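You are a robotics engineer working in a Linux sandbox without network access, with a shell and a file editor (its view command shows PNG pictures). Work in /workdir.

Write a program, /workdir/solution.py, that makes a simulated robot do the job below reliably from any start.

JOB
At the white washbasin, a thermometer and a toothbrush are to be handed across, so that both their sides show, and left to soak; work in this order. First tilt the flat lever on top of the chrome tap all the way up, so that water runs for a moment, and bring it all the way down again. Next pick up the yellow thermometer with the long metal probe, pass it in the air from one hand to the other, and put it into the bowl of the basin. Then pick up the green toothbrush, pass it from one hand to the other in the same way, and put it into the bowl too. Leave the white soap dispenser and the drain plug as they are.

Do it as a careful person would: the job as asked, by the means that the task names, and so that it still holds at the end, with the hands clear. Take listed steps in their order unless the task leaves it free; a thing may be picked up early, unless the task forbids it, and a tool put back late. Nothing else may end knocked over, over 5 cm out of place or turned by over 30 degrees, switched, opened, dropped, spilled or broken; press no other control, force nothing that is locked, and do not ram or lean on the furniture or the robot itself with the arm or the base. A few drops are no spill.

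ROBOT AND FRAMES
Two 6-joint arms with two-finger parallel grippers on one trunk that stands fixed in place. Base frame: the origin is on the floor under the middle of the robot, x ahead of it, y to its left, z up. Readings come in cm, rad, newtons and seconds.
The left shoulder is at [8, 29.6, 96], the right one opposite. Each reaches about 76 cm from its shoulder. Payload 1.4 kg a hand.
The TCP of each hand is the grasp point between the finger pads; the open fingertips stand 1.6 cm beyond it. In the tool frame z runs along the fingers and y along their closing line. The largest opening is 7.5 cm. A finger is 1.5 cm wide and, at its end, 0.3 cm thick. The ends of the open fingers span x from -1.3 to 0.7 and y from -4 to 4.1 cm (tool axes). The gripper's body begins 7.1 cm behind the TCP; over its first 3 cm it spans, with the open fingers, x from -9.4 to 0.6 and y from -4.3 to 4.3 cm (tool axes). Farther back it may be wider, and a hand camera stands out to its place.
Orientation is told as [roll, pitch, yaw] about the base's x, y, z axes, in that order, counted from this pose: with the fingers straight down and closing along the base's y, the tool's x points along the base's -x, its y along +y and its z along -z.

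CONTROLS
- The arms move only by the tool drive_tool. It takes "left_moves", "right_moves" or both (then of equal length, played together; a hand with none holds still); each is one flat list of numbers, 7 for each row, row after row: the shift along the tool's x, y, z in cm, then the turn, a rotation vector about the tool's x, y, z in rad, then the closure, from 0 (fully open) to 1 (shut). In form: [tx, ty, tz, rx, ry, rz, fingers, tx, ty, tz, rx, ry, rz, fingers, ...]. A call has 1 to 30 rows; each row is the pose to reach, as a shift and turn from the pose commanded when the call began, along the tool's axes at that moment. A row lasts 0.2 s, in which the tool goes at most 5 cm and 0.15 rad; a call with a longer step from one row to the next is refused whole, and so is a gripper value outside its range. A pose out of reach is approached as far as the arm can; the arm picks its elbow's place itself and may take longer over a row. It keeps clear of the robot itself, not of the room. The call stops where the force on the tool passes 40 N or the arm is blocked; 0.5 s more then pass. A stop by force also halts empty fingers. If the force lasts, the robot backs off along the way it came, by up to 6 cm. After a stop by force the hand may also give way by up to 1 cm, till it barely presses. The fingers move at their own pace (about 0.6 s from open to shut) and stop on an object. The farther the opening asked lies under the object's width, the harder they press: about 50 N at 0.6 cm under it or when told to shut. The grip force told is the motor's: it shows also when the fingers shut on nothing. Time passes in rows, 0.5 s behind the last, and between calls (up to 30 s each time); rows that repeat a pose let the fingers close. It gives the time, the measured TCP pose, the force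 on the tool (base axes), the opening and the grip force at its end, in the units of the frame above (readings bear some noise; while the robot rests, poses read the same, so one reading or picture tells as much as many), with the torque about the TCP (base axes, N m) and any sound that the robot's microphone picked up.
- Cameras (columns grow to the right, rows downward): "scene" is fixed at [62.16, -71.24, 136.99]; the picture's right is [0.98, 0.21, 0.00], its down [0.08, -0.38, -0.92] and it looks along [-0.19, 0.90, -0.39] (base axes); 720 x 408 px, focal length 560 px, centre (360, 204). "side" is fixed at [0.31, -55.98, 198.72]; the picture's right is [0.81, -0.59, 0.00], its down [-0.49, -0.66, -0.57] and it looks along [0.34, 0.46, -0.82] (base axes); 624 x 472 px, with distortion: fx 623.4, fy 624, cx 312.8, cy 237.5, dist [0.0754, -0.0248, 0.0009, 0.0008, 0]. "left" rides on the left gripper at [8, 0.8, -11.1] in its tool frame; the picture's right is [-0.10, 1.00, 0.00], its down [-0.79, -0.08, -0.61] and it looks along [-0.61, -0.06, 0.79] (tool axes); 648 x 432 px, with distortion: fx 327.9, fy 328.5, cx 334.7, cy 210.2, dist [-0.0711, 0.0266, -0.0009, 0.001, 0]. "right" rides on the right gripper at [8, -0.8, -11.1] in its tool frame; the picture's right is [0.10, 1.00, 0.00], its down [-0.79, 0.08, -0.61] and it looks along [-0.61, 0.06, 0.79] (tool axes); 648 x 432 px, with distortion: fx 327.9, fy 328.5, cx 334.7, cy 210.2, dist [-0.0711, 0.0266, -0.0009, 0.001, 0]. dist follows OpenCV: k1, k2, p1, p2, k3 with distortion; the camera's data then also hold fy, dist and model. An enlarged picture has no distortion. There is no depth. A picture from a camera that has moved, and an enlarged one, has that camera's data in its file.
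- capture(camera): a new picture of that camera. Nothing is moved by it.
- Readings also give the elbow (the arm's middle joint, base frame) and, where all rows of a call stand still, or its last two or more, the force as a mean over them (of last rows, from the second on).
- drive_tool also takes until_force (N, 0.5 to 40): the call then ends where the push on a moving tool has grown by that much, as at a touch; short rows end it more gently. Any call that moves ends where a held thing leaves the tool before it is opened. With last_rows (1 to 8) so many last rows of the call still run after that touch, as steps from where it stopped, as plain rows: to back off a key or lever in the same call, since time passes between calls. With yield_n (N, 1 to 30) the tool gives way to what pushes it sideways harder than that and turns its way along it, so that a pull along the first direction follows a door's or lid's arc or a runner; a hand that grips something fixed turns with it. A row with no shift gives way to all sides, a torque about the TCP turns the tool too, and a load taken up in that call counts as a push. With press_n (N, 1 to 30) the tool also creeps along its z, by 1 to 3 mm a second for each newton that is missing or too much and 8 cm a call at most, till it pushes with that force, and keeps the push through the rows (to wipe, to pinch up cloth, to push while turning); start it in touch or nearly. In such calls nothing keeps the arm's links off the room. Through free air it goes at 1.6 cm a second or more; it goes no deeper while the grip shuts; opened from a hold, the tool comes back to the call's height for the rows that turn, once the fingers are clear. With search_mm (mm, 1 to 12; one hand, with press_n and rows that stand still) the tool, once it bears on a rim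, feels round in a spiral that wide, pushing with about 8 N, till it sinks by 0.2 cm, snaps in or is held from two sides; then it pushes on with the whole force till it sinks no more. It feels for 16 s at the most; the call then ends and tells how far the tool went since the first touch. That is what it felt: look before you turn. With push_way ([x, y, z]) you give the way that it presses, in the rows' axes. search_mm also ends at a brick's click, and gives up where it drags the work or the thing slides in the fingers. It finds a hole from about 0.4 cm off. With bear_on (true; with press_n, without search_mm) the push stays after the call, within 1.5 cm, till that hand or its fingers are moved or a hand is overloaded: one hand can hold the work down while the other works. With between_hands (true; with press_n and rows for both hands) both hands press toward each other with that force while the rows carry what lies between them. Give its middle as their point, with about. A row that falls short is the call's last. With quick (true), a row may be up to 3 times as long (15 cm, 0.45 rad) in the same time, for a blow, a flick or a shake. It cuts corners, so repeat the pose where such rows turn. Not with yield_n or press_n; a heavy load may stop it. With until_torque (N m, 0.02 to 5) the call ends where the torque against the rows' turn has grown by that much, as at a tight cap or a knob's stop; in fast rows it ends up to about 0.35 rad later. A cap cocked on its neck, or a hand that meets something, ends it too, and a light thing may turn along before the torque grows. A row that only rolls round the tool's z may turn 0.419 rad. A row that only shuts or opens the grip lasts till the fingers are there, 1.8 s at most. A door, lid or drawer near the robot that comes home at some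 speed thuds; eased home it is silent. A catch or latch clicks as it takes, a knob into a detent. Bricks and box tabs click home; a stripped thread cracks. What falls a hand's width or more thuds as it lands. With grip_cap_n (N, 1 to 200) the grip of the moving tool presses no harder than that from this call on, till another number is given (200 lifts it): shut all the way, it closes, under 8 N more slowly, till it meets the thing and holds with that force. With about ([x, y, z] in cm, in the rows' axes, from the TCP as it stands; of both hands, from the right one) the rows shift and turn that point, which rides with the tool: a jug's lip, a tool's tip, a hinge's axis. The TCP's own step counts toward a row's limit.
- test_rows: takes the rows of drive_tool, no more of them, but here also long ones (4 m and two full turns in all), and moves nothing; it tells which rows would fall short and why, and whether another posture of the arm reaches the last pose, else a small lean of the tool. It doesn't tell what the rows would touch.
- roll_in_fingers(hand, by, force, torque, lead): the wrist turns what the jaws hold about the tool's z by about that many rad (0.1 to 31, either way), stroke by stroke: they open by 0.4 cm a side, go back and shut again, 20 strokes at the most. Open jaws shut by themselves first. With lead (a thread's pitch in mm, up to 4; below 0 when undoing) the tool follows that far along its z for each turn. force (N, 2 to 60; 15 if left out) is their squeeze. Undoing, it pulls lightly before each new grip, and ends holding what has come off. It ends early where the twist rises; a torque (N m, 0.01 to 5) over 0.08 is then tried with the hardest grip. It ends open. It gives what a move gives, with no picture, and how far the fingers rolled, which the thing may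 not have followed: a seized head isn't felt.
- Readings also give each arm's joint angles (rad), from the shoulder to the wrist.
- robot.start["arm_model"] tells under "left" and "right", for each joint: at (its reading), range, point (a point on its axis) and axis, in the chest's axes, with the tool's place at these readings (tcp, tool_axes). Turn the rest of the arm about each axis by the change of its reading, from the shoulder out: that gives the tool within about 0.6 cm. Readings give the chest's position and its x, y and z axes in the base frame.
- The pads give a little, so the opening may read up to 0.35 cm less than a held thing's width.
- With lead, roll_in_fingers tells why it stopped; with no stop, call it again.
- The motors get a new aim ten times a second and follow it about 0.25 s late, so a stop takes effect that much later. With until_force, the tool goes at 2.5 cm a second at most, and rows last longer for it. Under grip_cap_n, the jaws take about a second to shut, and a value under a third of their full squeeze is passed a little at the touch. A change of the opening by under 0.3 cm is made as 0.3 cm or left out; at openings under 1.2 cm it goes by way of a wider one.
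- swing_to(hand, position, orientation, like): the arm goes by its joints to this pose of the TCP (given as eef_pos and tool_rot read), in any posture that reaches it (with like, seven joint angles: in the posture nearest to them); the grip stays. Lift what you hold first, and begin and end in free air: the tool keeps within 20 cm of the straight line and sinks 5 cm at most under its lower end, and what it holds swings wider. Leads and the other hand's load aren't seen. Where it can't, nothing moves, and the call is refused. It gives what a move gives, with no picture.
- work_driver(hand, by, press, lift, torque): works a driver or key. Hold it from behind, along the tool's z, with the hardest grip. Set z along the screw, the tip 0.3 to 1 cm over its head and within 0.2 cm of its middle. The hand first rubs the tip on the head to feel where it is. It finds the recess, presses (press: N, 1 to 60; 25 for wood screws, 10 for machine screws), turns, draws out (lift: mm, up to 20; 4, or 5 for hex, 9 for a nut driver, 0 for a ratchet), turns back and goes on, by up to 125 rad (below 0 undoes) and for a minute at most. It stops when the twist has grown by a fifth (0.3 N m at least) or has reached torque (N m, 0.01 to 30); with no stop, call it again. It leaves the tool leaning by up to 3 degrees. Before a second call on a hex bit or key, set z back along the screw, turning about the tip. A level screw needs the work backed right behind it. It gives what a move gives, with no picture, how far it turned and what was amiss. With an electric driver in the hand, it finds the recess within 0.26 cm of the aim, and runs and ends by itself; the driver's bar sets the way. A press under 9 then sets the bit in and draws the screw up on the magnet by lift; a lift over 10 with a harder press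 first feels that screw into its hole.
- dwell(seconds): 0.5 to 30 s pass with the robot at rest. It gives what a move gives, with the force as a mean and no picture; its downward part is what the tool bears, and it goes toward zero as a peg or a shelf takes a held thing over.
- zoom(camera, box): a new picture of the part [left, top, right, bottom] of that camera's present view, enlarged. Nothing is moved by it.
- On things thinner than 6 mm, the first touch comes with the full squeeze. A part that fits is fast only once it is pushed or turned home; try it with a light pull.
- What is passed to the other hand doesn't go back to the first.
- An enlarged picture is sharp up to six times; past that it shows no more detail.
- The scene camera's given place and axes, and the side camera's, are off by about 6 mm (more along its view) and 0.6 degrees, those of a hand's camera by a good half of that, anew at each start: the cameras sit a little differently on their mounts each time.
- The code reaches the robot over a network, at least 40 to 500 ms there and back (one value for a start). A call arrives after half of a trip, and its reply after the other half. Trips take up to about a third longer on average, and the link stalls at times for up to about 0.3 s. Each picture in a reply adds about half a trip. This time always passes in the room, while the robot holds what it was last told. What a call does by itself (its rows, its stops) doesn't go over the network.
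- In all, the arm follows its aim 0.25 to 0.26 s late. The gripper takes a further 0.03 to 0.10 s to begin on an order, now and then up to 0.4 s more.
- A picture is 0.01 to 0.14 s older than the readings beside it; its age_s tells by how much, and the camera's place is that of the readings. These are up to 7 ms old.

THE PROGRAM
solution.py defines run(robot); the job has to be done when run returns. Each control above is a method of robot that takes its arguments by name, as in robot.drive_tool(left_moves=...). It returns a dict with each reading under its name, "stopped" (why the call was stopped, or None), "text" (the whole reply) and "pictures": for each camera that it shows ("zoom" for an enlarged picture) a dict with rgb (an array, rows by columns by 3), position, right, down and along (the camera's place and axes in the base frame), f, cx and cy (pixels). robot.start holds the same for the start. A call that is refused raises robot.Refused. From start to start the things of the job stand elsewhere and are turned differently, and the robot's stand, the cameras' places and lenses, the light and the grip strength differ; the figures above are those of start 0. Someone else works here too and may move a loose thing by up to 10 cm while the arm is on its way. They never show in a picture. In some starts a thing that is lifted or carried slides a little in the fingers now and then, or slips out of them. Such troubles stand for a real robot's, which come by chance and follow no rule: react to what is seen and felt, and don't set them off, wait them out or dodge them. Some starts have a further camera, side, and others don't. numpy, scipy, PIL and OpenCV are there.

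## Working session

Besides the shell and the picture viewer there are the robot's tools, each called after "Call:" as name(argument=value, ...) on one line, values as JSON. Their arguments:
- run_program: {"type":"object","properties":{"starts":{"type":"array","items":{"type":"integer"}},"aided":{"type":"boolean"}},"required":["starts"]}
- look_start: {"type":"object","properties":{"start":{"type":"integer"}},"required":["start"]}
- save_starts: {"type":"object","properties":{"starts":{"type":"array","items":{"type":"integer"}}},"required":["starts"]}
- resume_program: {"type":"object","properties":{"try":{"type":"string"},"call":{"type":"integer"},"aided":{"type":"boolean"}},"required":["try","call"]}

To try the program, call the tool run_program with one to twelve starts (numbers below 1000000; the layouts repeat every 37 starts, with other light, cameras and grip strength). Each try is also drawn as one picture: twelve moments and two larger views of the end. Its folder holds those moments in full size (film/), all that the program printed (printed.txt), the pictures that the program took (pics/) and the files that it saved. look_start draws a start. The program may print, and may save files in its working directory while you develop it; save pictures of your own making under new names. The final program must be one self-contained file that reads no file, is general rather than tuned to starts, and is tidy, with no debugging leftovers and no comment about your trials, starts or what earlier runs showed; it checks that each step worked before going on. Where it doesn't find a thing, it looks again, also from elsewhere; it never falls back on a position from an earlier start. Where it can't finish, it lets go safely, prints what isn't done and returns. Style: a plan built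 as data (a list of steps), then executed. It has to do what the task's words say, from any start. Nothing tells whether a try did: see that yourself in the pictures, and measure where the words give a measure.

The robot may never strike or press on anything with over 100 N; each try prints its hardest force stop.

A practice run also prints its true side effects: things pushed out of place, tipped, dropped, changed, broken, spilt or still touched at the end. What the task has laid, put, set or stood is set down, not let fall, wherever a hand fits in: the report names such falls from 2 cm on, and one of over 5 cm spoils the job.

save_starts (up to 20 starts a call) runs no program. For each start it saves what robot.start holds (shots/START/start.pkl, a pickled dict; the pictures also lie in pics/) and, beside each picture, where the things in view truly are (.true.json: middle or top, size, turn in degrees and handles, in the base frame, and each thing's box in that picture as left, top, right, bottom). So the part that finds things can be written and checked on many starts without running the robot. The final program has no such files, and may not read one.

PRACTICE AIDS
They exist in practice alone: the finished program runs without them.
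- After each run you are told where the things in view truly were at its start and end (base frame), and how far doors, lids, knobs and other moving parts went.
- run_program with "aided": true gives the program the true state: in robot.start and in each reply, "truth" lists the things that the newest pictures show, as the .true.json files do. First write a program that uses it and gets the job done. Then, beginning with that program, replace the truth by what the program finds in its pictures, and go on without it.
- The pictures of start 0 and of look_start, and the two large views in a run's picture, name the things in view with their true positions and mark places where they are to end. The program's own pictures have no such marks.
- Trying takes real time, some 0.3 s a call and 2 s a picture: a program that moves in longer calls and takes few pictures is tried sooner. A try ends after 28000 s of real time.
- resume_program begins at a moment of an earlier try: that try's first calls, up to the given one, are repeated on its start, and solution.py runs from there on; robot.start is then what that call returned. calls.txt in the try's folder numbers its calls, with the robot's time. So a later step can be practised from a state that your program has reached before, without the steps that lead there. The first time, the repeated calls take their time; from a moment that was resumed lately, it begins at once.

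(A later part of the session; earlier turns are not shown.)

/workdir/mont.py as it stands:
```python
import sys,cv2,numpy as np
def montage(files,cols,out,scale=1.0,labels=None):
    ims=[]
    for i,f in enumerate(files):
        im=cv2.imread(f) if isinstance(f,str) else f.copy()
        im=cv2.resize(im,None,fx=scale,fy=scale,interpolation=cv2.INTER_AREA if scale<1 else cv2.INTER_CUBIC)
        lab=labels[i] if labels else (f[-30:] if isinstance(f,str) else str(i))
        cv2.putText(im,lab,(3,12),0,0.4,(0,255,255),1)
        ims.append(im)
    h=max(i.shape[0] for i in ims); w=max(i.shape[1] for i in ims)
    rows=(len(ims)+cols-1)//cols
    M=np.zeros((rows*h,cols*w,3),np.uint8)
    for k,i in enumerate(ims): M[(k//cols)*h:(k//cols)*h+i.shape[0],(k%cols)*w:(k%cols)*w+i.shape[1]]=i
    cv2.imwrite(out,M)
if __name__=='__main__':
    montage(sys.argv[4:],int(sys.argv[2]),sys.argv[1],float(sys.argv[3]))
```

View /workdir/v/a.png

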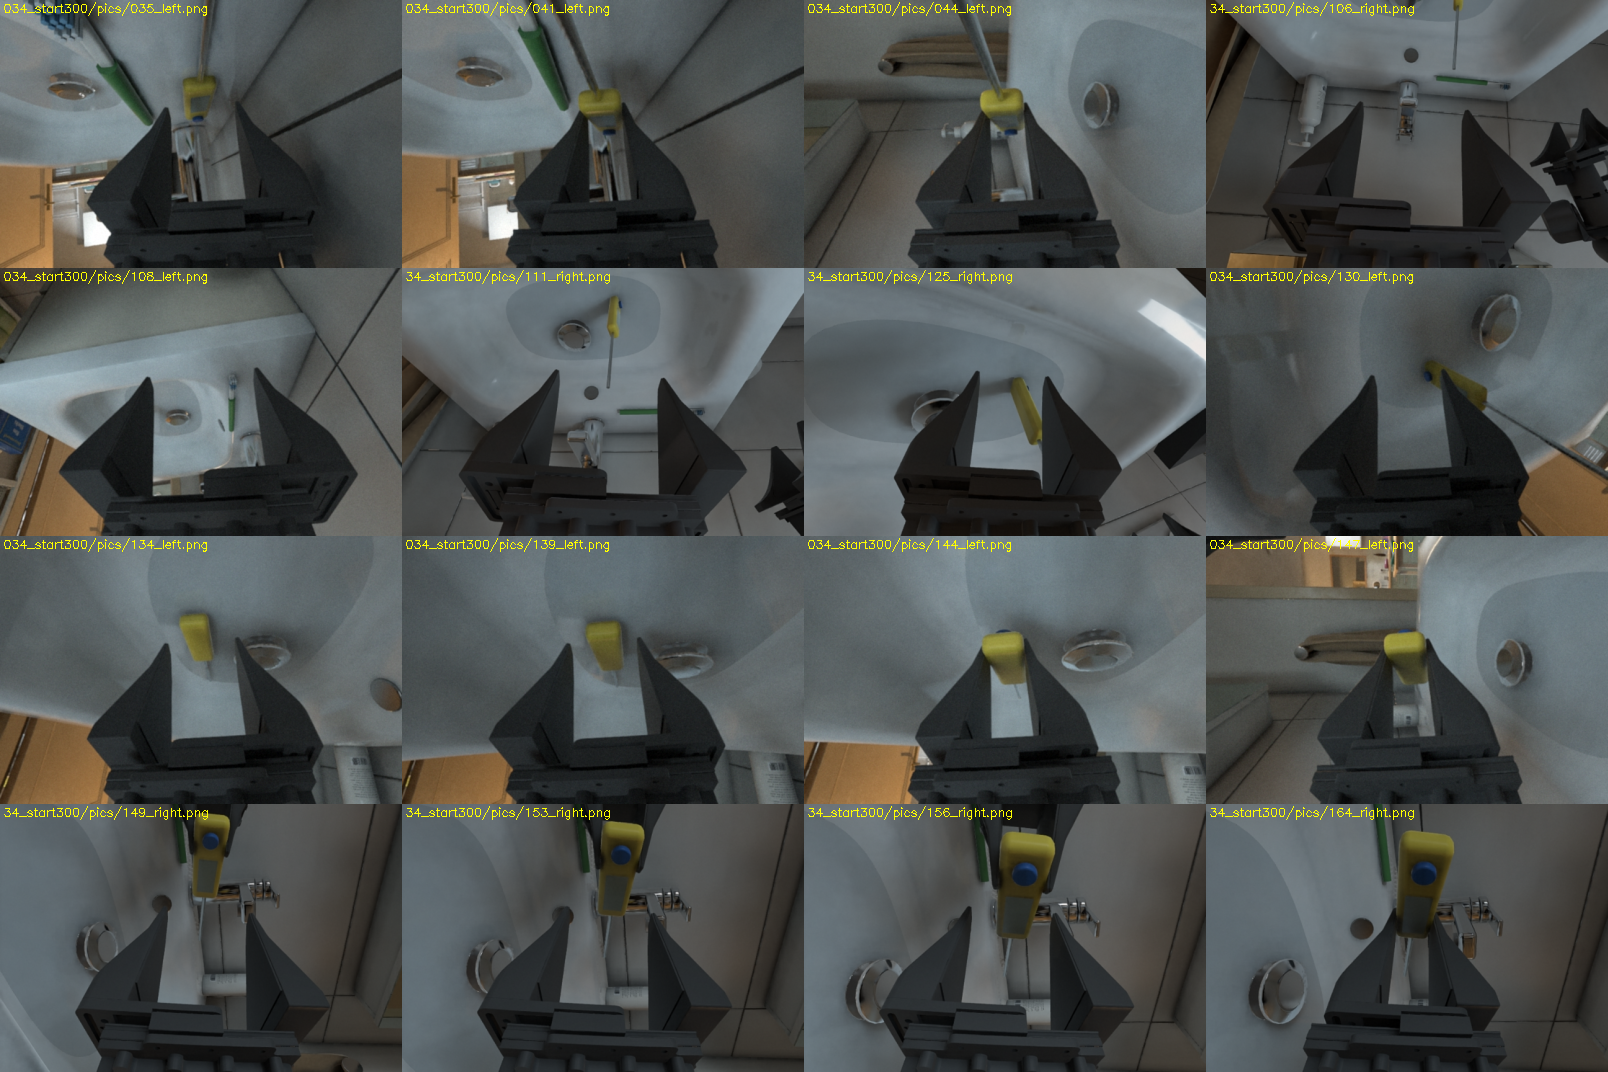

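```bash
cd /workdir; cat devtail.py; cat build.sh ev.sh; cat src/g_things.py
```

```text
# ======== development only
import pickle, time, traceback
np.set_printoptions(precision=2, suppress=True, linewidth=200)
LOG = []; TRUTH = {}; VIEWS = []; OUT = open('dbg.txt', 'w'); NAMES = {'thermometer': 'bath thermometer', 'toothbrush': 'toothbrush'}
def dbg(*a): print(*a, file=OUT, flush=True)
def wrap(owner, name):
    def deco(f):
        old = owner[name] if isinstance(owner, dict) else getattr(owner, name)
        new = lambda *a, **k: f(old, *a, **k)
        new.__name__ = name
        if isinstance(owner, dict): owner[name] = new
        else: setattr(owner, name, new)
    return deco
G = globals()
@wrap(Cell, 'call')
def _(old, self, control, **arguments):
    reply = old(self, control, **arguments); G['CELL'] = self
    for t in reply.get('truth') or []: TRUTH[t['name']] = t
    self.now = reply.get('time', getattr(self, 'now', 0)); self.calls = getattr(self, 'calls', 0) + 1
    LOG.append((control, arguments, {k: v for k, v in reply.items() if k != 'pictures'}, self.bearings.state.copy(), None))
    extra = [l[:200] for l in reply['text'].split('\n') if l and not l.startswith(('left_', 'right_', 'chest', 'time:', 'truth')) and 'joints allow' not in l and 'stops so far' not in l]
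    if extra and control not in ('capture', 'zoom'): dbg('   !', self.calls, reply.get('stopped'), extra)
    return reply
@wrap(Hand, 'read')
def _(old, self, reply):
    old(self, reply); self.squeeze = reply[self.name + '_grip_force']; self.force = np.array(reply[self.name + '_contact_force'])
@wrap(G, 'match_landmarks')
def _(old, view, *a):
    r = old(view, *a); view.pairs, view.merit = r[2:]; return r
@wrap(Hand, 'look')
def _(old, self, *a, **k):
    before = self.tool(); v = old(self, *a, **k); d = untwist(inv(before) @ self.tool())
    dbg('  look', self.cell.calls, self.name, ''.join(str(LANDMARKS.index(m)) for m, _, _ in getattr(v, 'pairs', [])), round(getattr(v, 'merit', 0)), 'at', self.tool()[:3, 3], 'step', d[:3], (d[3:] / DEG).round(1))
    VIEWS.append(dict(call=self.cell.calls, hand=self.name, camera=v.camera, tool=self.tool(), width=self.width, mount=self.errors()[3], truth=dict(TRUTH), basin=self.errors()[0],
                      things={n: (t.pose, t.holder and t.holder.tool() @ t.grip) for n, t in self.cell.things.items()}))
    return v
def off(thing, frame):
    t = TRUTH.get(NAMES[thing.name])
    if not t or 'basin tap collar' not in TRUTH or 'washbasin' not in TRUTH: return ''
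    B = inv(pose([*TRUTH['basin tap collar']['centre'][:2], 0], rot(TRUTH['washbasin']['yaw'] * DEG * Z)))
    mid = carry(frame, thing.tail[0] / 2 * X); a = B[:3, :3] @ rot(t['yaw'] * DEG * Z) @ X
    return f"err {mid - carry(B, t['centre'])} yaw {np.degrees(np.arctan2(np.cross(a, frame[:3, 0])[2], a @ frame[:3, 0])):.0f} tilt {t['tilt']}"
def tell(f): return f"{f[:3, 3].round(1)} x{f[:3, 0]} z{f[:3, 2]}"
@wrap(Thing, 'spot')
def _(old, self, view):
    r = old(self, view)
    if r: dbg('    spot', self.name, self.pose[:3, 3].round(1), round(np.arctan2(self.pose[1, 0], self.pose[0, 0]) / DEG), f'v{self.tail_votes:.1f}', 'EDGE' * int(self.on_edge), off(self, self.pose))
    return r
@wrap(Thing, 'fit')
def _(old, self, guess, slack, views):
    r = old(self, guess, slack, views)
    if slack is Thing.IN_HAND or slack is Thing.OFFERED:
        d = None if r is None else untwist(inv(guess) @ r[0])
        dbg('    fit', 'hand' if slack is Thing.IN_HAND else 'offer', None if r is None else f'{r[1]:.2f} {d[:3]} {(d[3:] / DEG).round()} {off(self, r[0])}')
        VIEWS[-1]['fit'] = (self.name, guess, r and r[0])
    return r
@wrap(Hand, 'travel')
def _(old, self, goal, *a, **k):
    r = old(self, goal, *a, **k)
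    if not r: dbg('  travel FAILED', self.name, tell(goal), self.solve(goal) is not None)
    return r
@wrap(Hand, 'slide')
def _(old, self, goal, *a, **k):
    r = old(self, goal, *a, **k); G.setdefault('RES', []).append(round(float(apart(self.tool(), goal)[0]), 2)); return r
@wrap(Hand, 'settle')
def _(old, self, goal, *a, **k):
    G['RES'] = []; r = old(self, goal, *a, **k); dbg('    settle', self.name, RES, r); return r
@wrap(Hand, 'set_opening')
def _(old, self, opening, **k):
    before = self.tool(); r = old(self, opening, **k); dbg('  grip', self.cell.calls, self.name, round(opening, 1), '->', self.width, self.squeeze, 'at', self.tool()[:3, 3], 'moved', self.tool()[:3, 3] - before[:3, 3], 'F', bforce(self)); return r
@wrap(G, 'lever_angle')
def _(old, hand, way):
    r = old(hand, way); dbg('  lever', round(r / DEG, 1), bforce(hand)); return r
for _n in ('plan_pick', 'plan_drag', 'plan_pass', 'plan_lay'):
    @wrap(G, _n)
    def _(old, cell, *a, _n=_n):
        t0 = time.process_time(); r = old(cell, *a)
        dbg('  ' + _n, f'{time.process_time() - t0:.1f}s', None if r is None else tell(r) if _n not in ('plan_pick', 'plan_drag') else (tell(r[0]), r[1])); return r
for _n in ('close_in', 'take_up', 'drag'):
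    @wrap(G, _n)
    def _(old, hand, *a, _n=_n):
        r = old(hand, *a); dbg('  ' + _n, hand.name, r if _n == 'close_in' else hand.load is not None if _n == 'take_up' else ''); return r
def _logged(step):
    def f(cell, *a):
        dbg('STEP', step.__name__, *a, 'call', getattr(cell, 'calls', 0), 't', getattr(cell, 'now', 0))
        try: return step(cell, *a)
        except Exception as e: dbg('  RAISED', repr(e), '' if isinstance(e, Setback) else traceback.format_exc()); raise
    return f
PLAN[:] = [s._replace(action=_logged(s.action)) for s in PLAN]; make_safe = _logged(make_safe)
def save(): pickle.dump((LOG, VIEWS), open('dev.pkl', 'wb'))
def bforce(h): return (h.force @ h.errors()[0][:3, :3]).round(1)
@wrap(G, 'run')
def _(old, robot):
    try: old(robot)
    finally: save(); dbg('END', CELL.calls, CELL.now)
#!/bin/sh
# build.sh [extra files]: the program, with development tails if given
cd /workdir; cat src/[a-y]_*.py "$@" > solution.py; python3 -m py_compile solution.py
#!/bin/sh
for d in runs/$1_*; do r=$(grep -E "!|FAIL|RAISE|False|None" $d/dbg.txt | cut -c1-150); [ -n "$r$(cat $d/printed.txt)" ] && echo "== $d" && echo "$r" && head -3 $d/printed.txt; done; date


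# ---------------------------------------------------------------- the things

class Thing:
    """A coloured handle with a thin tail. Its frame lies in the handle's middle, with x towards the tail."""

    # How far a guess of the pose may be off, along and about the thing's axes.
    ON_DECK = np.array([3, 2, 0.15, 3 * DEG, 1.5 * DEG, 0.5])
    IN_BOWL = np.array([3, 2, 0.6, 15 * DEG, 8 * DEG, 0.5])
    IN_HAND = np.array([1.5, 0.15, 0.4, 12 * DEG, 10 * DEG, 3 * DEG])
    OFFERED = np.array([1.0, 0.8, 0.7, 1.5 * DEG, 6 * DEG, 6 * DEG])

    def __init__(self, name, colours, half, rounding, tail, spared):
        self.name, self.colours = name, colours  # each colour: lowest hue, highest hue, least saturation
        self.half, self.rounding = np.array(half), rounding  # the handle's half sizes, and the radius of its edges
        self.tail = tail  # length and radius
        self.spared = np.array([spared])  # a ball round the part that mustn't be pressed: the button, the bristles
        self.pose, self.tail_votes = None, 0.0  # while it lies
        self.holder, self.grip = None, None  # while it is held: by which hand, and its pose in that hand's tool frame
        self.taker = None  # the hand that it has been passed to
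        self.missed = []  # tool poses at which a step with it didn't work

    @property
    def on_edge(self):
        return self.half[2] > 1.5 * self.half[1]

    def tip(self):
        """Take the handle to have gone from its face onto its edge, or back: its width and height change places."""
        self.half = self.half[[0, 2, 1]]

    def balls(self, frame):
        length, width, height = self.half
        sides = [rod([height - length, y, 0], [length - height, y, 0], height, 9)
                 for y in np.array([-1, 1]) * max(width - height, 0)]
        tail = rod([length, 0, 0], [length + self.tail[0], 0, 0], self.tail[1], 9)
        return carry_balls(frame, np.concatenate([*sides, tail]))

    def resting(self, middle, way):
        """The pose in which the thing lies with its handle's middle over this place and its tail along this way."""
        way, pitches = unit(way * [1, 1, 0]), np.linspace(-0.6, 0.6, 61)
        balls = self.balls(np.eye(4))
        axes = np.outer(np.cos(pitches), way) + np.outer(np.sin(pitches), Z)
        points = middle * [1, 1, 0] + balls[:, :1] * axes[:, None] + balls[:, 1:2] * np.cross(Z, way)
        heights = (surface_height(points) + balls[:, 3] - points[..., 2]).max(1)
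        best = np.argmin(heights + np.sin(pitches))
        return pose([*middle[:2], heights[best]], axes_from(np.cross(axes[best], np.cross(Z, way)), axes[best]))

    def outlines(self, view):
        """The outlines of the patches that have the handle's colour, the largest first."""
        if self.name not in view.patches:
            hue, saturation, value = view.tints
            found = []
            for low, high, least in self.colours:
                tinted = (hue > low) & (hue < high) & (value > 0.12)
                core = ndimage.binary_opening(tinted & (saturation > least), np.ones((3, 3)))
                mask = np.uint8(ndimage.binary_dilation(core, iterations=3) & tinted & (saturation > 0.66 * least))
                found += cv2.findContours(mask, cv2.RETR_EXTERNAL, cv2.CHAIN_APPROX_NONE)[0]
            found = sorted(found, key=cv2.contourArea, reverse=True)[:30]
            view.patches[self.name] = [each[:, 0].astype(float) for each in found if cv2.contourArea(each) > 40]
        return view.patches[self.name]

    def grazing(self, frame, view, pixels):
        """By how much the rays through these pixels pass outside the handle (below 0: through it)."""
        camera = inv(frame) @ view.camera
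        rays, eye = view.rays(pixels) @ camera[:3, :3].T, camera[:3, 3]
        nearest = -(rays[:, 1:] @ eye[1:]) / np.maximum((rays[:, 1:] ** 2).sum(1), 1e-3)
        points = eye + rays[:, None] * (np.maximum(nearest, 3)[:, None] + np.linspace(-2.5, 2.5, 41))[..., None]
        return box_distance(points, self.rounding - self.half, self.half - self.rounding).min(1) - self.rounding

    def sight(self, view, frame, within):
        """The patches about the handle at this pose: the view, their free outer pixels and their hull, or None."""
        outlines = self.outlines(view)
        gaps = [np.percentile(self.grazing(frame, view, outline[::3]), [35, 90]) for outline in outlines]
        close = [outline for outline, gap in zip(outlines, gaps) if gap[0] < within and gap[1] < 3.5 * within]
        if not close:
            return None
        pixels = np.concatenate(close)
        hull = cv2.convexHull(pixels.astype(np.float32))
        pixels = pixels[view.shows(pixels) & (depth_inside(hull, pixels) < 2)]
        return (view, pixels[::1 + len(pixels) // 160], hull) if len(pixels) >= 30 else None

    def fit(self, guess, slack, views):
        """The pose near a guess that these views show, and how well they bear it out (up to 1). None if they don't."""
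        def gaps(change):
            frame = guess @ twist(change[:6])
            return np.concatenate([self.grazing(frame, view, pixels) for view, pixels, _ in sights]) - change[6]

        def misses(change):
            gap = gaps(change) / scale
            soft = np.where(gap < 0, -np.sqrt(np.log1p(gap ** 2)), np.sqrt(4 * np.log1p(gap ** 2 / 4)))
            return np.r_[soft * np.sqrt(30 * len(sights) / len(soft)), change / slack]

        change, slack = np.zeros(7), np.r_[slack, 0.04]  # a twist, and by how much the outline seems swollen
        for within, scale in ((1.2, 0.6), (0.5, 0.2), (0.3, 0.08)):
            sights = list(filter(None, (self.sight(view, guess @ twist(change[:6]), within) for view in views)))
            if not sights:
                return None
            change = least_squares(misses, change, lambda at: slopes(lambda by: misses(at + by), 7)[1],
                                   x_scale=slack, max_nfev=12).x
        frame, covered = guess @ twist(change[:6]), []
        for view, _, hull in sights:
            spine = view.pixels(carry(frame, np.outer(np.linspace(-0.92, 0.92, 24), X) * self.half[0]))
            covered += list(depth_inside(hull, spine[view.shows(spine)]) > -2)
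        explained = np.mean(np.abs(gaps(change)) < 0.17)
        if explained < 0.7 or sum(covered) < max(6, 0.65 * len(covered)) or np.abs(change / slack).max() > 5:
            return None
        return frame, explained * np.mean(covered) * (0.7 + 0.3 * min(1, sum(covered) / 24))

    def tail_vote(self, view, frame):
        """How much more plainly edges run on from the handle's +x end than from its -x end."""
        signs = []
        for way in (1, -1):
            steps = np.outer(way * (self.half[0] + np.linspace(0.8, self.tail[0] - 0.5, 30)), X)
            run = complex(*np.diff(view.pixels(carry(frame, steps[[0, 3]])), axis=0)[0])
            along = blur((view.edges * -np.conj(run / abs(run)) ** 2).real.astype(np.float32), 0.7)
            pixels = np.array([view.pixels(carry(frame, steps + np.outer(y + lean * np.linspace(0, 1, 30), Y)))
                               for y in np.linspace(-1, 1, 9) * (self.tail[1] + 0.15) for lean in (-0.3, 0, 0.3)])
            shown = view.shows(pixels).all(0)
            signs.append(sample(along, pixels)[:, shown].mean(1).max() if shown.sum() > 6 else np.nan)
        return np.subtract(*np.nan_to_num(signs, nan=0.35)) * (0.5 if np.isnan(signs).any() else 1)

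    def blue_vote(self, view, frame):
        """How much more blue (in cm2) is seen where the button or the bristles belong than at the other end."""
        hue, saturation, _ = view.tints
        rays = view.rays(np.argwhere((np.abs(hue - 213) < 18) & (saturation > 0.25) & ~view.hidden)[:, ::-1])
        places = [carry(inv(view.camera) @ each, self.spared[0, :3]) for each in (frame, frame @ TURNED)]
        areas = [np.sum(np.linalg.norm(np.cross(rays, at), axis=1) < 1.7) * (at @ at) for at in places]
        return np.clip(np.subtract(*areas) / np.prod(view.focal), -1, 1)

    def oriented(self, frame, vote):
        """The pose, or the pose turned end for end, as the votes so far have it."""
        votes = self.tail_votes + vote
        self.tail_votes = abs(votes)
        return frame @ TURNED if votes < 0 else frame

    def fit_lying(self, middle, way, view):
        guess = self.resting(middle, way)
        return self.fit(guess, self.ON_DECK if guess[2, 3] > DECK else self.IN_BOWL, [view])

    def search(self, view):
        """Fits to the patches of the handle's colour. A patch may be a part only, so it is tried as either end."""
        patches = [(outline[::2], on_basin(view, outline[::2], self.half[2])) for outline in self.outlines(view)]
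        for points in [points for outline, points in patches if len(points) > 0.7 * len(outline)][:5]:
            middle = points.mean(0)
            way = np.linalg.svd((points - middle) * [1, 1, 0], full_matrices=False)[2][0]
            along = (points - middle) @ way
            for shift in {round(along.min() + self.half[0]), round(along.max() - self.half[0])}:
                for sign in (1,) if middle[2] > DECK else (1, -1):
                    yield self.fit_lying(middle + shift * way, sign * way, view)

    def best_fit(self, view):
        """The lying pose that a view bears out best, and how well; 0 if it shows none steeply enough to place it."""
        fit = None if self.pose is None else self.fit_lying(self.pose[:3, 3], self.pose[:3, 0], view)
        if fit is None or fit[1] < 0.7:
            fit = max(filter(None, [fit, *self.search(view)]), key=lambda each: each[1], default=None)
        return fit if fit is not None and unit(view.camera[:3, 3] - fit[0][:3, 3])[2] > 0.25 else (None, 0.0)

    def spot(self, view):
        """Learn from a view where the thing lies, and tell whether it shows. A flat one may have fallen on its edge."""
        known, (frame, merit) = self.pose, self.best_fit(view)
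        if merit < 0.9 and np.ptp(self.half[1:]) > 0.3:
            self.tip()
            tipped, tipped_merit = self.best_fit(view)
            clearly = tipped_merit > max(0.8, merit + 0.1) and abs(tipped[2, 1]) < 0.35
            if clearly and (tipped[2, 3] < DECK or self.grip is not None):
                frame, merit = tipped, tipped_merit
            else:
                self.tip()
        if merit < 0.6:
            return False
        if known is not None and frame[:3, 0] @ known[:3, 0] < 0:
            frame = frame @ TURNED
        if known is None or apart(frame, known)[0] > 1.5:
            self.tail_votes = 0.0 if known is None else min(self.tail_votes, 0.25)
        self.pose = self.oriented(frame, self.tail_vote(view, frame) + self.blue_vote(view, frame))
        return True


TURNED = pose(axes=rot(np.pi * Z))


def depth_inside(hull, pixels):
    return np.array([cv2.pointPolygonTest(hull, (float(x), float(y)), True) for x, y in pixels])


def on_basin(view, pixels, lift):
    """Where those of the rays through these pixels that meet the basin come within the lift of its surface."""
    heights = np.linspace(min(DECK, view.camera[2, 3] - 3), DECK - BOWL_DEPTH, 60)
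    tracks = np.stack([view.on_level(pixels, height + lift) for height in heights], 1)
    points = tracks[np.arange(len(tracks)), np.argmax(tracks[..., 2] - lift < surface_height(tracks) + 0.1, axis=1)]
    return points[((tracks[:, 0, :2] > RIM_LOW - 1) & (tracks[:, 0, :2] < RIM_HIGH + 1)).all(1)]


def the_things():
    things = [Thing("thermometer", colours=[(44, 72, 0.3), (34, 72, 0.42)], half=(4.28, 1.3, 0.68), rounding=0.58,
                    tail=(10.2, 0.2), spared=(-2.9, 0, 0, 1.8)),
              Thing("toothbrush", colours=[(85, 155, 0.25)], half=(6.24, 0.52, 0.58), rounding=0.46,
                    tail=(5.6, 0.5), spared=(10.5, 0, 0, 1.2))]
    return {thing.name: thing for thing in things}
```

```bash
cd /workdir; cat src/f_hand.py; P=runs/034_start311/pics;  python3 mont.py v/a.png 5 0.5 $P/037_left.png $P/043_left.png $P/050_right.png $P/053_left.png $P/055_left.png $P/061_left.png $P/068_right.png $P/070_left.png $P/073_left.png $P/075_left.png $P/078_left.png $P/085_left.png $P/091_right.png $P/093_left.png $P/096_right.png $P/100_left.png $P/102_left.png $P/107_left.png $P/114_left.png $P/117_left.png $P/122_left.png $P/126_left.png $P/130_left.png $P/136_left.png $P/140_left.png
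```

```text
# ---------------------------------------------------------------- the two hands

EMPTY = 0.35  # under this opening the shut fingers hold nothing
NO_PUSH = np.zeros(3)


class Setback(Exception):
    """A step didn't work, or a thing has slipped out of the fingers."""


def connect(start, end, free, stray):
    """A way of free straight legs between two sets of joint readings, by trees that grow from both, or None."""
    if free(start, end):
        return [start, end]
    trees, chance = ([[start]], [[end]]), np.random.default_rng(0)
    for turn in range(600):
        own, far = trees[turn % 2], trees[1 - turn % 2]
        aim = start + chance.uniform(-0.1, 1.1) * (end - start) + chance.normal(0, [0.15, 0.2, 0.2, 0.4, 0.4, 0.5])
        branch = min(own, key=lambda way: np.linalg.norm(way[-1] - aim))
        if chance.random() < 0.5:
            aim = stray(branch[-1], chance.normal(0, 4, 3))
        else:
            aim = branch[-1] + (aim - branch[-1]) * min(1, chance.uniform(0.1, 0.6) / np.linalg.norm(aim - branch[-1]))
        if aim is not None and free(branch[-1], aim):
            own.append(branch + [aim])
            other = min(far, key=lambda way: np.linalg.norm(way[-1] - aim))
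            if free(aim, other[-1]):
                way = own[-1] + other[::-1]
                return way[::-1] if turn % 2 else way
    return None


def straighten(way, free):
    """The way with its corners cut, as far as that is free."""
    for _ in range(2 * (len(way) > 2)):
        points = [q for a, b in zip(way, way[1:]) for q in np.linspace(a, b, 3, endpoint=False)] + way[-1:]
        way, at = way[:1], 0
        while at < len(points) - 1:
            at = next((far for far in range(len(points) - 1, at + 1, -1) if free(points[at], points[far])), at + 1)
            way.append(points[at])
    return way


class Bearings:
    """A Kalman filter for where the basin stands and how far each arm's readings are off.

    Its state: the basin's x, y and turn; then for each hand six joint offsets, a twist of the tool and a shift of
    the camera.
    """
    BASIN_SPREAD = [7, 7, 9 * DEG]
    HAND_SPREAD = np.r_[np.array([0.5, 1.3, 1.3, 2.1, 1.3, 2.0]) * DEG, [0.25] * 3, [1.2 * DEG] * 3, [0.27] * 3]

    def __init__(self):
        self.state = np.r_[BASIN_AHEAD, np.zeros(30)]
        self.spread = np.diag(np.r_[self.BASIN_SPREAD, self.HAND_SPREAD, self.HAND_SPREAD] ** 2)
        self.found = False

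    @staticmethod
    def basin(state):
        return pose([*state[:2], 0], rot(state[2] * Z))

    def learn(self, misses, gate=np.inf):
        """Take in a measurement, given as its misses (in standard deviations) for a state, unless too unlikely."""
        state = self.state
        for _ in range(3):
            miss, slope = slopes(lambda nudge: misses(state + nudge), len(state))
            miss = miss + slope @ (self.state - state)
            scatter = slope @ self.spread @ slope.T + np.eye(len(miss))
            gain = np.linalg.solve(scatter, slope @ self.spread).T
            state = self.state - gain @ miss
        if miss @ np.linalg.solve(scatter, miss) > gate:
            return False
        self.state, self.spread = state, self.spread - gain @ scatter @ gain.T
        return True

    def loosen(self, first, by):
        """Let a hand's tool twist be less sure, as after a change of posture by so many radians."""
        part = np.arange(first + 6, first + 12)
        self.spread[part, part] += by * np.repeat([0.2, 0.35 * DEG], 3) ** 2


class Hand:
    """One arm with its gripper and camera. Poses are the true ones, in the basin's frame."""
    FRICTION = np.array([3.5, 10.5, 6.5, 7.5, 5.0, 4.5]) / 1000  # rad by which each joint trails its command
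    STIFFNESS = np.array([8000, 8000, 8000, 1000, 1000, 1000])  # N cm for each rad
    APEX = np.array([[0.55, -0.22, 1.52], [0.55, 0.22, 1.52]])

    def __init__(self, cell, name):
        start = cell.robot.start
        self.cell, self.name, self.bearings = cell, name, cell.bearings
        self.side, self.first = (1, 3) if name == "left" else (-1, 18)
        self.chain = Chain(start["arm_model"][name], pose(start["chest position"], np.transpose(start["chest axes"])))
        self.read(start)
        self.aim, self.q_seen, self.lead, self.opening, self.load = self.q, self.q, np.zeros(6), FULL_OPENING, None
        self.mount = inv(self.chain.forward(self.q)) @ View(start["pictures"][name]).camera
        tcp = self.chain.forward(self.q)[:3, 3]
        self.bearings.learn(lambda state: ((Bearings.basin(state) @ self.tool(state=state))[:3, 3] - tcp) / 0.8)

    def read(self, reply):
        self.q = np.array(reply[self.name + "_joint angles"])[Chain.USED]
        self.width = reply[self.name + "_grip_width"]

    def errors(self, state=None):
        """The basin's pose, the joint offsets, the tool's twist and the camera's mount."""
        state = self.bearings.state if state is None else state
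        own = state[self.first:self.first + 15]
        return self.bearings.basin(state), own[:6], twist(own[6:12]), shifted(self.mount, own[12:])

    def tool(self, q=None, state=None):
        basin, offsets, bend, _ = self.errors(state)
        return inv(basin) @ self.chain.forward((self.q if q is None else q) + offsets) @ bend

    def camera(self, state=None):
        return self.tool(state=state) @ self.errors(state)[3]

    def awkwardness(self, q):
        """A cost that grows as the joints near their limits."""
        return lack(self.chain.leeway(q), 0.35)

    def solve(self, goal):
        basin, offsets, bend, _ = self.errors()
        return self.chain.inverse(basin @ goal @ inv(bend), offsets)

    def balls(self, q=None, opening=None):
        """The arm, the gripper and what it holds."""
        q = self.q if q is None else q
        hand = gripper_balls(round(self.width if opening is None else opening, 1), self.side)
        hand = hand if self.load is None else np.r_[hand, self.load.balls(self.load.grip)]
        return np.r_[carry_balls(self.tool(q), hand), self.links(q)]

    def links(self, q):
        basin, offsets, _, _ = self.errors()
        return carry_balls(inv(basin), self.chain.balls(q + offsets))

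    # ------------------------------------------------------------ moving

    def strain(self, q, force):
        """How far the joints' commands must lie beyond these readings for the tool to push with a force."""
        return (self.errors()[0][:3, :3] @ force) @ self.chain.jacobian(q)[1][:3] / self.STIFFNESS

    def drive(self, path, opening=None, push=None, rest=1):
        """Run through joint readings, a row for each. Tells whether the robot ran them all.

        With a push (N), or several in turn, the tool presses that hard on what it meets. Without one, the command
        stays as far beyond the readings as it is.
        """
        self.opening = self.opening if opening is None else opening
        closure = float(np.clip(1 - self.opening / FULL_OPENING, 0, 1))
        extra, last, aims = self.aim - self.q - self.lead, self.q, [self.aim]
        for force in [None] if push is None else np.atleast_2d(push):
            for index in itertools.count():
                q = path[min(index, len(path) - 1)]
                self.lead = np.clip(self.lead + 3 * (q - last), -self.FRICTION, self.FRICTION)
                lacking = np.zeros(6) if force is None else self.strain(q, force) - extra
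                size = apart(self.chain.forward(q), self.chain.forward(q + lacking))
                share = 1 / max(1, size[0] / 1.0, size[1] / 0.025)
                extra, last = extra + share * lacking, q
                aims += self.rows(aims[-1], q + self.lead + extra, 4.7, 0.14)
                if index >= len(path) - 1 and share == 1:
                    break
            aims, path = aims + aims[-1:] * rest, path[-1:]
        for first in range(1, len(aims), 30):
            origin, part = inv(self.chain.forward(self.aim)), aims[first:first + 30]
            rows = [float(number) for aim in part for number in (*untwist(origin @ self.chain.forward(aim)), closure)]
            reply = self.cell.call("drive_tool", **{self.name + "_moves": rows})
            stopped = reply["stopped"] or "out of reach" in reply["text"]
            self.aim, self.lead = (self.q, np.zeros(6)) if stopped else (part[-1], self.lead)
            self.feel_load()
            if stopped:
                return False
        return True

    def feel_load(self):
        if self.load is not None and self.width < EMPTY:
            raise Setback(f"the {self.release().name} slipped out of the fingers")

    def hold(self, thing, frame):
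        """Note that the fingers hold the thing, which has this pose."""
        grip = inv(self.tool()) @ frame
        along = unit(grip[:3, 0] * [1, 0, 1])
        self.load, thing.holder, thing.pose = thing, self, None
        thing.grip = pose(grip[:3, 3] * [1, 0, 1], axes_from(np.cross(along, np.sign(grip[1, 1]) * Y), along))

    def release(self):
        thing, self.load = self.load, None
        thing.holder = None
        return thing

    def rows(self, start, end, step, turn=0.1):
        """Joint readings on a straight line between two, so close that each makes a row."""
        for count in itertools.count(max(1, int(np.abs(end - start).max() / (1.2 * turn)))):
            path = np.linspace(start, end, count + 1)
            poses = [self.chain.forward(q) for q in path]
            if (np.array([apart(a, b) for a, b in zip(poses, poses[1:])]).max(0) < [step, turn]).all():
                return list(path[1:])

    def slide(self, goal, step=1.5, **options):
        """Go straight to a pose close by, or as far as the arm can. Tells whether it went all the way."""
        start, path, q = self.tool(), [self.q], None
        distance, angle = apart(start, goal)
        for share in np.linspace(0, 1, 2 + int(max(distance / step, angle / 0.09)))[1:]:
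            q = self.solve(between(start, goal, share))
            if q is not None:
                path += self.rows(path[-1], q, 3.0)
        return len(path) > 1 and self.drive(path[1:], **options) and q is not None

    def settle(self, goal, within=0.2, tries=3, **options):
        """Slide to a pose, and again while the joints' friction leaves the tool off it. Tells whether it got there.

        If it stays far off, something is in the way, and the tool stops pushing.
        """
        for _ in range(tries):
            if not self.slide(goal, **options):
                return False
            distance, angle = apart(self.tool(), goal)
            if distance > 1.5:
                self.drive([self.q], push=NO_PUSH)
                return False
            if distance < within and angle < 0.1 * within:
                break
        return True

    def set_opening(self, opening, **options):
        return self.drive([self.q], opening, rest=3, **options)

    def route(self, end, margin):
        """Joint readings to pass through on a free way to the end, or None. A held thing stays low over the basin."""
        others = self.cell.obstacles(self)
        ends = [(self.tool(q)[:3, 3], self.cell.gaps(self.balls(q), others)) for q in (self.q, end)]
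        beyond = max(0, *(box_distance(at, *CARRY_ZONE) + 0.5 for at, _ in ends))

        def clear(q):
            place = self.tool(q)[:3, 3]
            needed = np.min([gaps - 0.35 + 0.15 * max(0, np.linalg.norm(place - at) - 7) for at, gaps in ends], axis=0)
            astray = self.load is not None and box_distance(place, *CARRY_ZONE) > beyond
            return not astray and (self.cell.gaps(self.balls(q), others) > np.minimum(margin, needed)).all()

        def free(start, stop):
            points = np.linspace(stop, start, 1 + int(np.abs(stop - start).max() / 0.025), endpoint=False)
            return self.chain.leeway(stop).min() > 0.05 and all(map(clear, points))

        way = connect(self.q, end, free, lambda q, by: self.solve(shifted(self.tool(q), by)))
        return None if way is None else straighten(way, free)

    def travel(self, goal, opening=None, margin=2.0, step=3.0):
        """Go to a pose, clear of the room and the other arm, and slowly near them. Tells whether the hand got there.

        The fingers close on the way, but they open only at its end.
        """
        end, opening = self.solve(goal), self.opening if opening is None else opening
        way = None if end is None else self.route(end, margin) or self.route(end, 1.2) or self.route(end, 0.6)
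        if way is None:
            return False
        others, path = self.cell.obstacles(self), [self.q]
        for corner in way[1:]:
            for q in self.rows(path[-1], corner, step):
                path += self.rows(path[-1], q, np.clip(self.cell.room(self.balls(q), others).min(), 1.0, 1.1 * step))
            path[-1:] = [corner + share * (path[-2] - corner) for share in (0.4, 0.1, 0)]
        arrived = self.drive(path[1:], min(opening, self.opening), push=NO_PUSH)
        return arrived and (opening == self.opening or self.set_opening(opening))

    # ------------------------------------------------------------ looking

    def look(self, at_basin=True):
        """Take a picture, and learn from it where the camera sits on the hand and where the hand is."""
        view = View(self.cell.call("capture", camera=self.name)["pictures"][self.name])
        if self.load is None:
            self.find_fingers(view)
        view.hide_hulls(gripper_hulls(self.width), self.errors()[3], 7)
        if at_basin:
            self.find_landmarks(view)
        view.camera = self.camera()
        view.hide_hulls([PLUG_CAP], view.camera, 6)
        return view

    def find_landmarks(self, view):
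        self.bearings.loosen(self.first, 0.2 + np.linalg.norm(self.q - self.q_seen))
        self.q_seen, guess = self.q, self.camera()
        state = self.bearings.state
        _, slope = slopes(lambda nudge: untwist(inv(guess) @ self.camera(state + nudge)), len(state))
        _, _, pairs, merit = match_landmarks(view, guess, slope @ self.bearings.spread @ slope.T)
        with_rings = any(isinstance(mark, Rings) for mark, _, _ in pairs)
        if (merit > (8 if with_rings else 25)) if self.bearings.found else (len(pairs) >= 4 and merit > 25):
            self.bearings.learn(lambda state: pair_misses(view, self.camera(state), pairs))
            self.bearings.found = True

    def find_fingers(self, view):
        apexes = self.APEX + np.outer([-1, 1], Y) * self.width / 2
        mount = self.errors()[3]
        inner = [view.pixels(apex - np.outer([3, 3.5, 4], Z), mount) for apex in apexes]
        tips = fingertips(view, view.pixels(apexes, mount), inner)
        if tips is not None:
            self.bearings.learn(lambda state: (view.pixels(apexes, self.errors(state)[3]) - tips).ravel() / 1.5, 14)


class Cell:
    """The robot at the basin, and what it knows of the things there."""

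    def __init__(self, robot):
        self.robot, self.bearings, self.things, self.lever = robot, Bearings(), the_things(), 0.0
        self.left, self.right = Hand(self, "left"), Hand(self, "right")

    def call(self, control, **arguments):
        reply = getattr(self.robot, control)(**arguments)
        if "left_joint angles" in reply:
            self.left.read(reply)
            self.right.read(reply)
        return reply

    def other(self, hand):
        return self.right if hand is self.left else self.left

    def lying(self, but=None):
        """The balls of the things that are known to lie somewhere, and one on the floor so that there always is one."""
        return np.concatenate([np.zeros((1, 4)), *(thing.balls(thing.pose) for thing in self.things.values()
                                                   if thing is not but and thing.pose is not None)])

    def obstacles(self, hand, but=None):
        return np.r_[self.other(hand).balls(), self.lying(but), PLUG_GUARD]

    @staticmethod
    def gaps(balls, others):
        """How far each ball keeps from the room, from the basin and from the other balls."""
        middles, radii = balls[:, :3], balls[:, 3]
        return np.array([room_distance(middles) - radii, basin_distance(middles) - radii, ball_gaps(balls, others)])

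    @staticmethod
    def room(balls, others):
        return Cell.gaps(balls, others).min(1)
```

View /workdir/v/a.png

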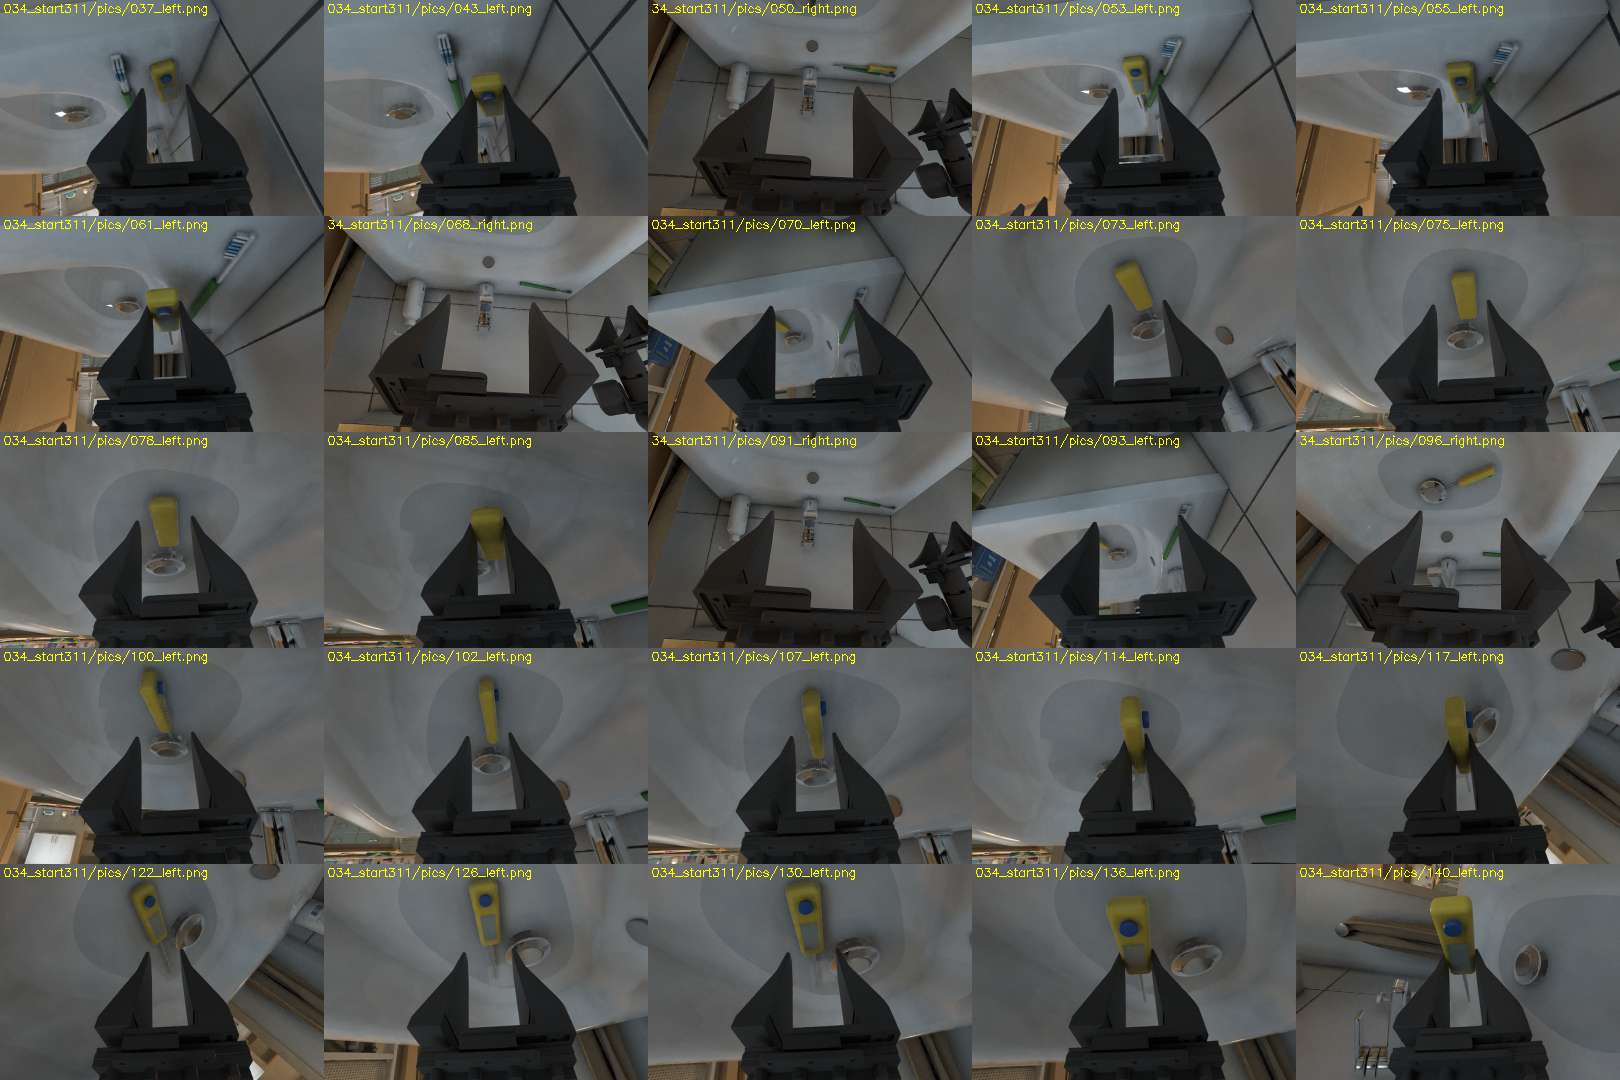

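```bash
cd /workdir; ./build.sh devtail.py; md5sum solution.py
```

```text
8bedd7cbf671c23a1a5fa0660bbdcb3f  solution.py
```

Call:
run_program(starts=[300,311], aided=true)

```text
start 300: the program ran to its end; ended at 255 s after 102 calls; force stops 0; side effects: none; picture: runs/035_start300/film.png
truly, at the start (base frame, cm): basin tap lever middle [65.4, 1.8, 100.6], turned to -0.0 degrees (shut 0.0, open 28.0); bath thermometer middle [55.9, 14.8, 86.3], turned 135.0 degrees; washbasin middle [55.2, -8.9, 79.8], turned 45.0 degrees; toothbrush middle [52.5, 10.4, 86.6], turned 135.0 degrees; toilet roll middle [38.9, 28.3, 67.7], turned 45.0 degrees; washstand upper drawer middle [46.8, -17.2, 67.9], slid to 0.0 (shut 0.0, open 26.0); bath thermometer button middle [61.6, 9.1, 87.3], slid to -0.0 (shut 0.0, open 0.3); flush plate small button middle [31.8, 43.7, 103.8], slid to -0.0 (shut 0.0, open 0.3); pop-up plug middle [55.5, -11.0, 77.7], slid to 0.0 (shut 0.0, open 1.4); flush plate large button middle [24.9, 50.5, 103.8], slid to -0.0 (shut 0.0, open 0.3); basin tap collar middle [66.6, 3.0, 98.9], turned to -0.0 degrees (shut -45.0, open 45.0)
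truly, at the end (base frame, cm): basin tap lever middle [65.4, 1.8, 100.6], turned to -0.0 degrees (shut 0.0, open 28.0); bath thermometer middle [48.9, -14.9, 76.8], turned 135.0 degrees; washbasin middle [55.2, -8.9, 79.8], turned 45.0 degrees; toothbrush middle [44.2, -2.9, 77.8], turned -134.0 degrees; flush plate small button middle [31.8, 43.7, 103.8], slid to -0.0 (shut 0.0, open 0.3); toilet roll middle [38.9, 28.3, 67.7], turned 45.0 degrees; flush plate large button middle [24.9, 50.5, 103.8], slid to -0.0 (shut 0.0, open 0.3); bath thermometer button middle [54.5, -20.7, 76.3], slid to -0.0 (shut 0.0, open 0.3); pop-up plug middle [55.5, -11.0, 77.6], slid to 0.0 (shut 0.0, open 1.4); basin tap collar middle [66.6, 3.0, 98.9], turned to 0.2 degrees (shut -45.0, open 45.0); washstand upper drawer middle [46.8, -17.2, 67.9], slid to 0.0 (shut 0.0, open 26.0); white hand soap dispenser pump middle [85.6, -13.0, 102.7], slid to -0.0 (shut 0.0, open 1.4); hand soap dispenser middle [84.8, -12.4, 92.9], turned 45.0 degrees
truly, parts that move: basin tap lever turns from 0 (shut) to 28 (open) degrees: -0 at the start, -0 to 28 on the way, -0 at the end; washstand upper drawer slides from 0 (shut) to 260 (open) mm: 0 at the start, 0 to 0 on the way, 0 at the end; bath thermometer button slides from 0 (shut) to 3 (open) mm: -0 at the start, -0 to -0 on the way, -0 at the end; flush plate small button slides from 0 (shut) to 3 (open) mm: -0 at the start, -0 to -0 on the way, -0 at the end; pop-up plug slides from 0 (shut) to 14 (open) mm: 0 at the start, 0 to 0 on the way, 0 at the end; flush plate large button slides from 0 (shut) to 3 (open) mm: -0 at the start, -0 to -0 on the way, -0 at the end; basin tap collar turns from -45 (shut) to 45 (open) degrees: -0 at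 the start, -0 to 0.2 on the way, 0.2 at the end; white hand soap dispenser pump slides from 0 (shut) to 14 (open) mm: -0 at the start, -0 to -0 on the way, -0 at the end

start 311: the program ran to its end; ended at 237 s after 94 calls; force stops 0; side effects: none; picture: runs/035_start311/film.png
truly, at the start (base frame, cm): basin tap lever middle [65.4, 1.8, 100.6], turned to -0.0 degrees (shut 0.0, open 28.0); bath thermometer middle [56.8, 16.2, 86.3], turned -35.0 degrees; washbasin middle [55.2, -8.9, 79.8], turned 45.0 degrees; toothbrush middle [51.2, 14.1, 86.6], turned 135.0 degrees; bath thermometer button middle [50.3, 20.9, 87.3], slid to -0.0 (shut 0.0, open 0.3); toilet roll middle [38.9, 28.3, 67.7], turned 45.0 degrees; washstand upper drawer middle [46.8, -17.2, 67.9], slid to 0.0 (shut 0.0, open 26.0); pop-up plug middle [55.5, -11.0, 77.7], slid to 0.0 (shut 0.0, open 1.4); flush plate small button middle [31.8, 43.7, 103.8], slid to -0.0 (shut 0.0, open 0.3); flush plate large button middle [24.9, 50.5, 103.8], slid to -0.0 (shut 0.0, open 0.3); basin tap collar middle [66.6, 3.0, 98.9], turned to -0.0 degrees (shut -45.0, open 45.0)
truly, at the end (base frame, cm): basin tap lever middle [65.4, 1.8, 100.6], turned to 0.0 degrees (shut 0.0, open 28.0); bath thermometer middle [48.7, -12.2, 76.7], turned -45.0 degrees; washbasin middle [55.2, -8.9, 79.8], turned 45.0 degrees; toothbrush middle [48.7, -15.7, 76.7], turned 132.0 degrees; flush plate small button middle [31.8, 43.7, 103.8], slid to -0.0 (shut 0.0, open 0.3); toilet roll middle [38.9, 28.3, 67.7], turned 45.0 degrees; flush plate large button middle [24.9, 50.5, 103.8], slid to -0.0 (shut 0.0, open 0.3); pop-up plug middle [55.5, -11.0, 77.6], slid to 0.0 (shut 0.0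, open 1.4); bath thermometer button middle [43.0, -6.5, 76.3], slid to -0.0 (shut 0.0, open 0.3); basin tap collar middle [66.6, 3.0, 98.9], turned to -0.0 degrees (shut -45.0, open 45.0); washstand upper drawer middle [46.8, -17.2, 67.9], slid to 0.0 (shut 0.0, open 26.0); white hand soap dispenser pump middle [84.4, -11.6, 102.7], slid to -0.0 (shut 0.0, open 1.4); hand soap dispenser middle [83.6, -11.2, 92.9], turned 45.0 degrees
truly, parts that move: basin tap lever turns from 0 (shut) to 28 (open) degrees: -0 at the start, -0 to 28 on the way, 0 at the end; bath thermometer button slides from 0 (shut) to 3 (open) mm: -0 at the start, -0 to -0 on the way, -0 at the end; washstand upper drawer slides from 0 (shut) to 260 (open) mm: 0 at the start, 0 to 0 on the way, 0 at the end; pop-up plug slides from 0 (shut) to 14 (open) mm: 0 at the start, 0 to 0 on the way, 0 at the end; flush plate small button slides from 0 (shut) to 3 (open) mm: -0 at the start, -0 to -0 on the way, -0 at the end; flush plate large button slides from 0 (shut) to 3 (open) mm: -0 at the start, -0 to -0 on the way, -0 at the end; basin tap collar turns from -45 (shut) to 45 (open) degrees: -0 at the start, -0.1 to -0 on the way, -0 at the end; white hand soap dispenser pump slides from 0 (shut) to 14 (open) mm: -0 at the start, -0 to -0 on the way, -0 at the end
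```

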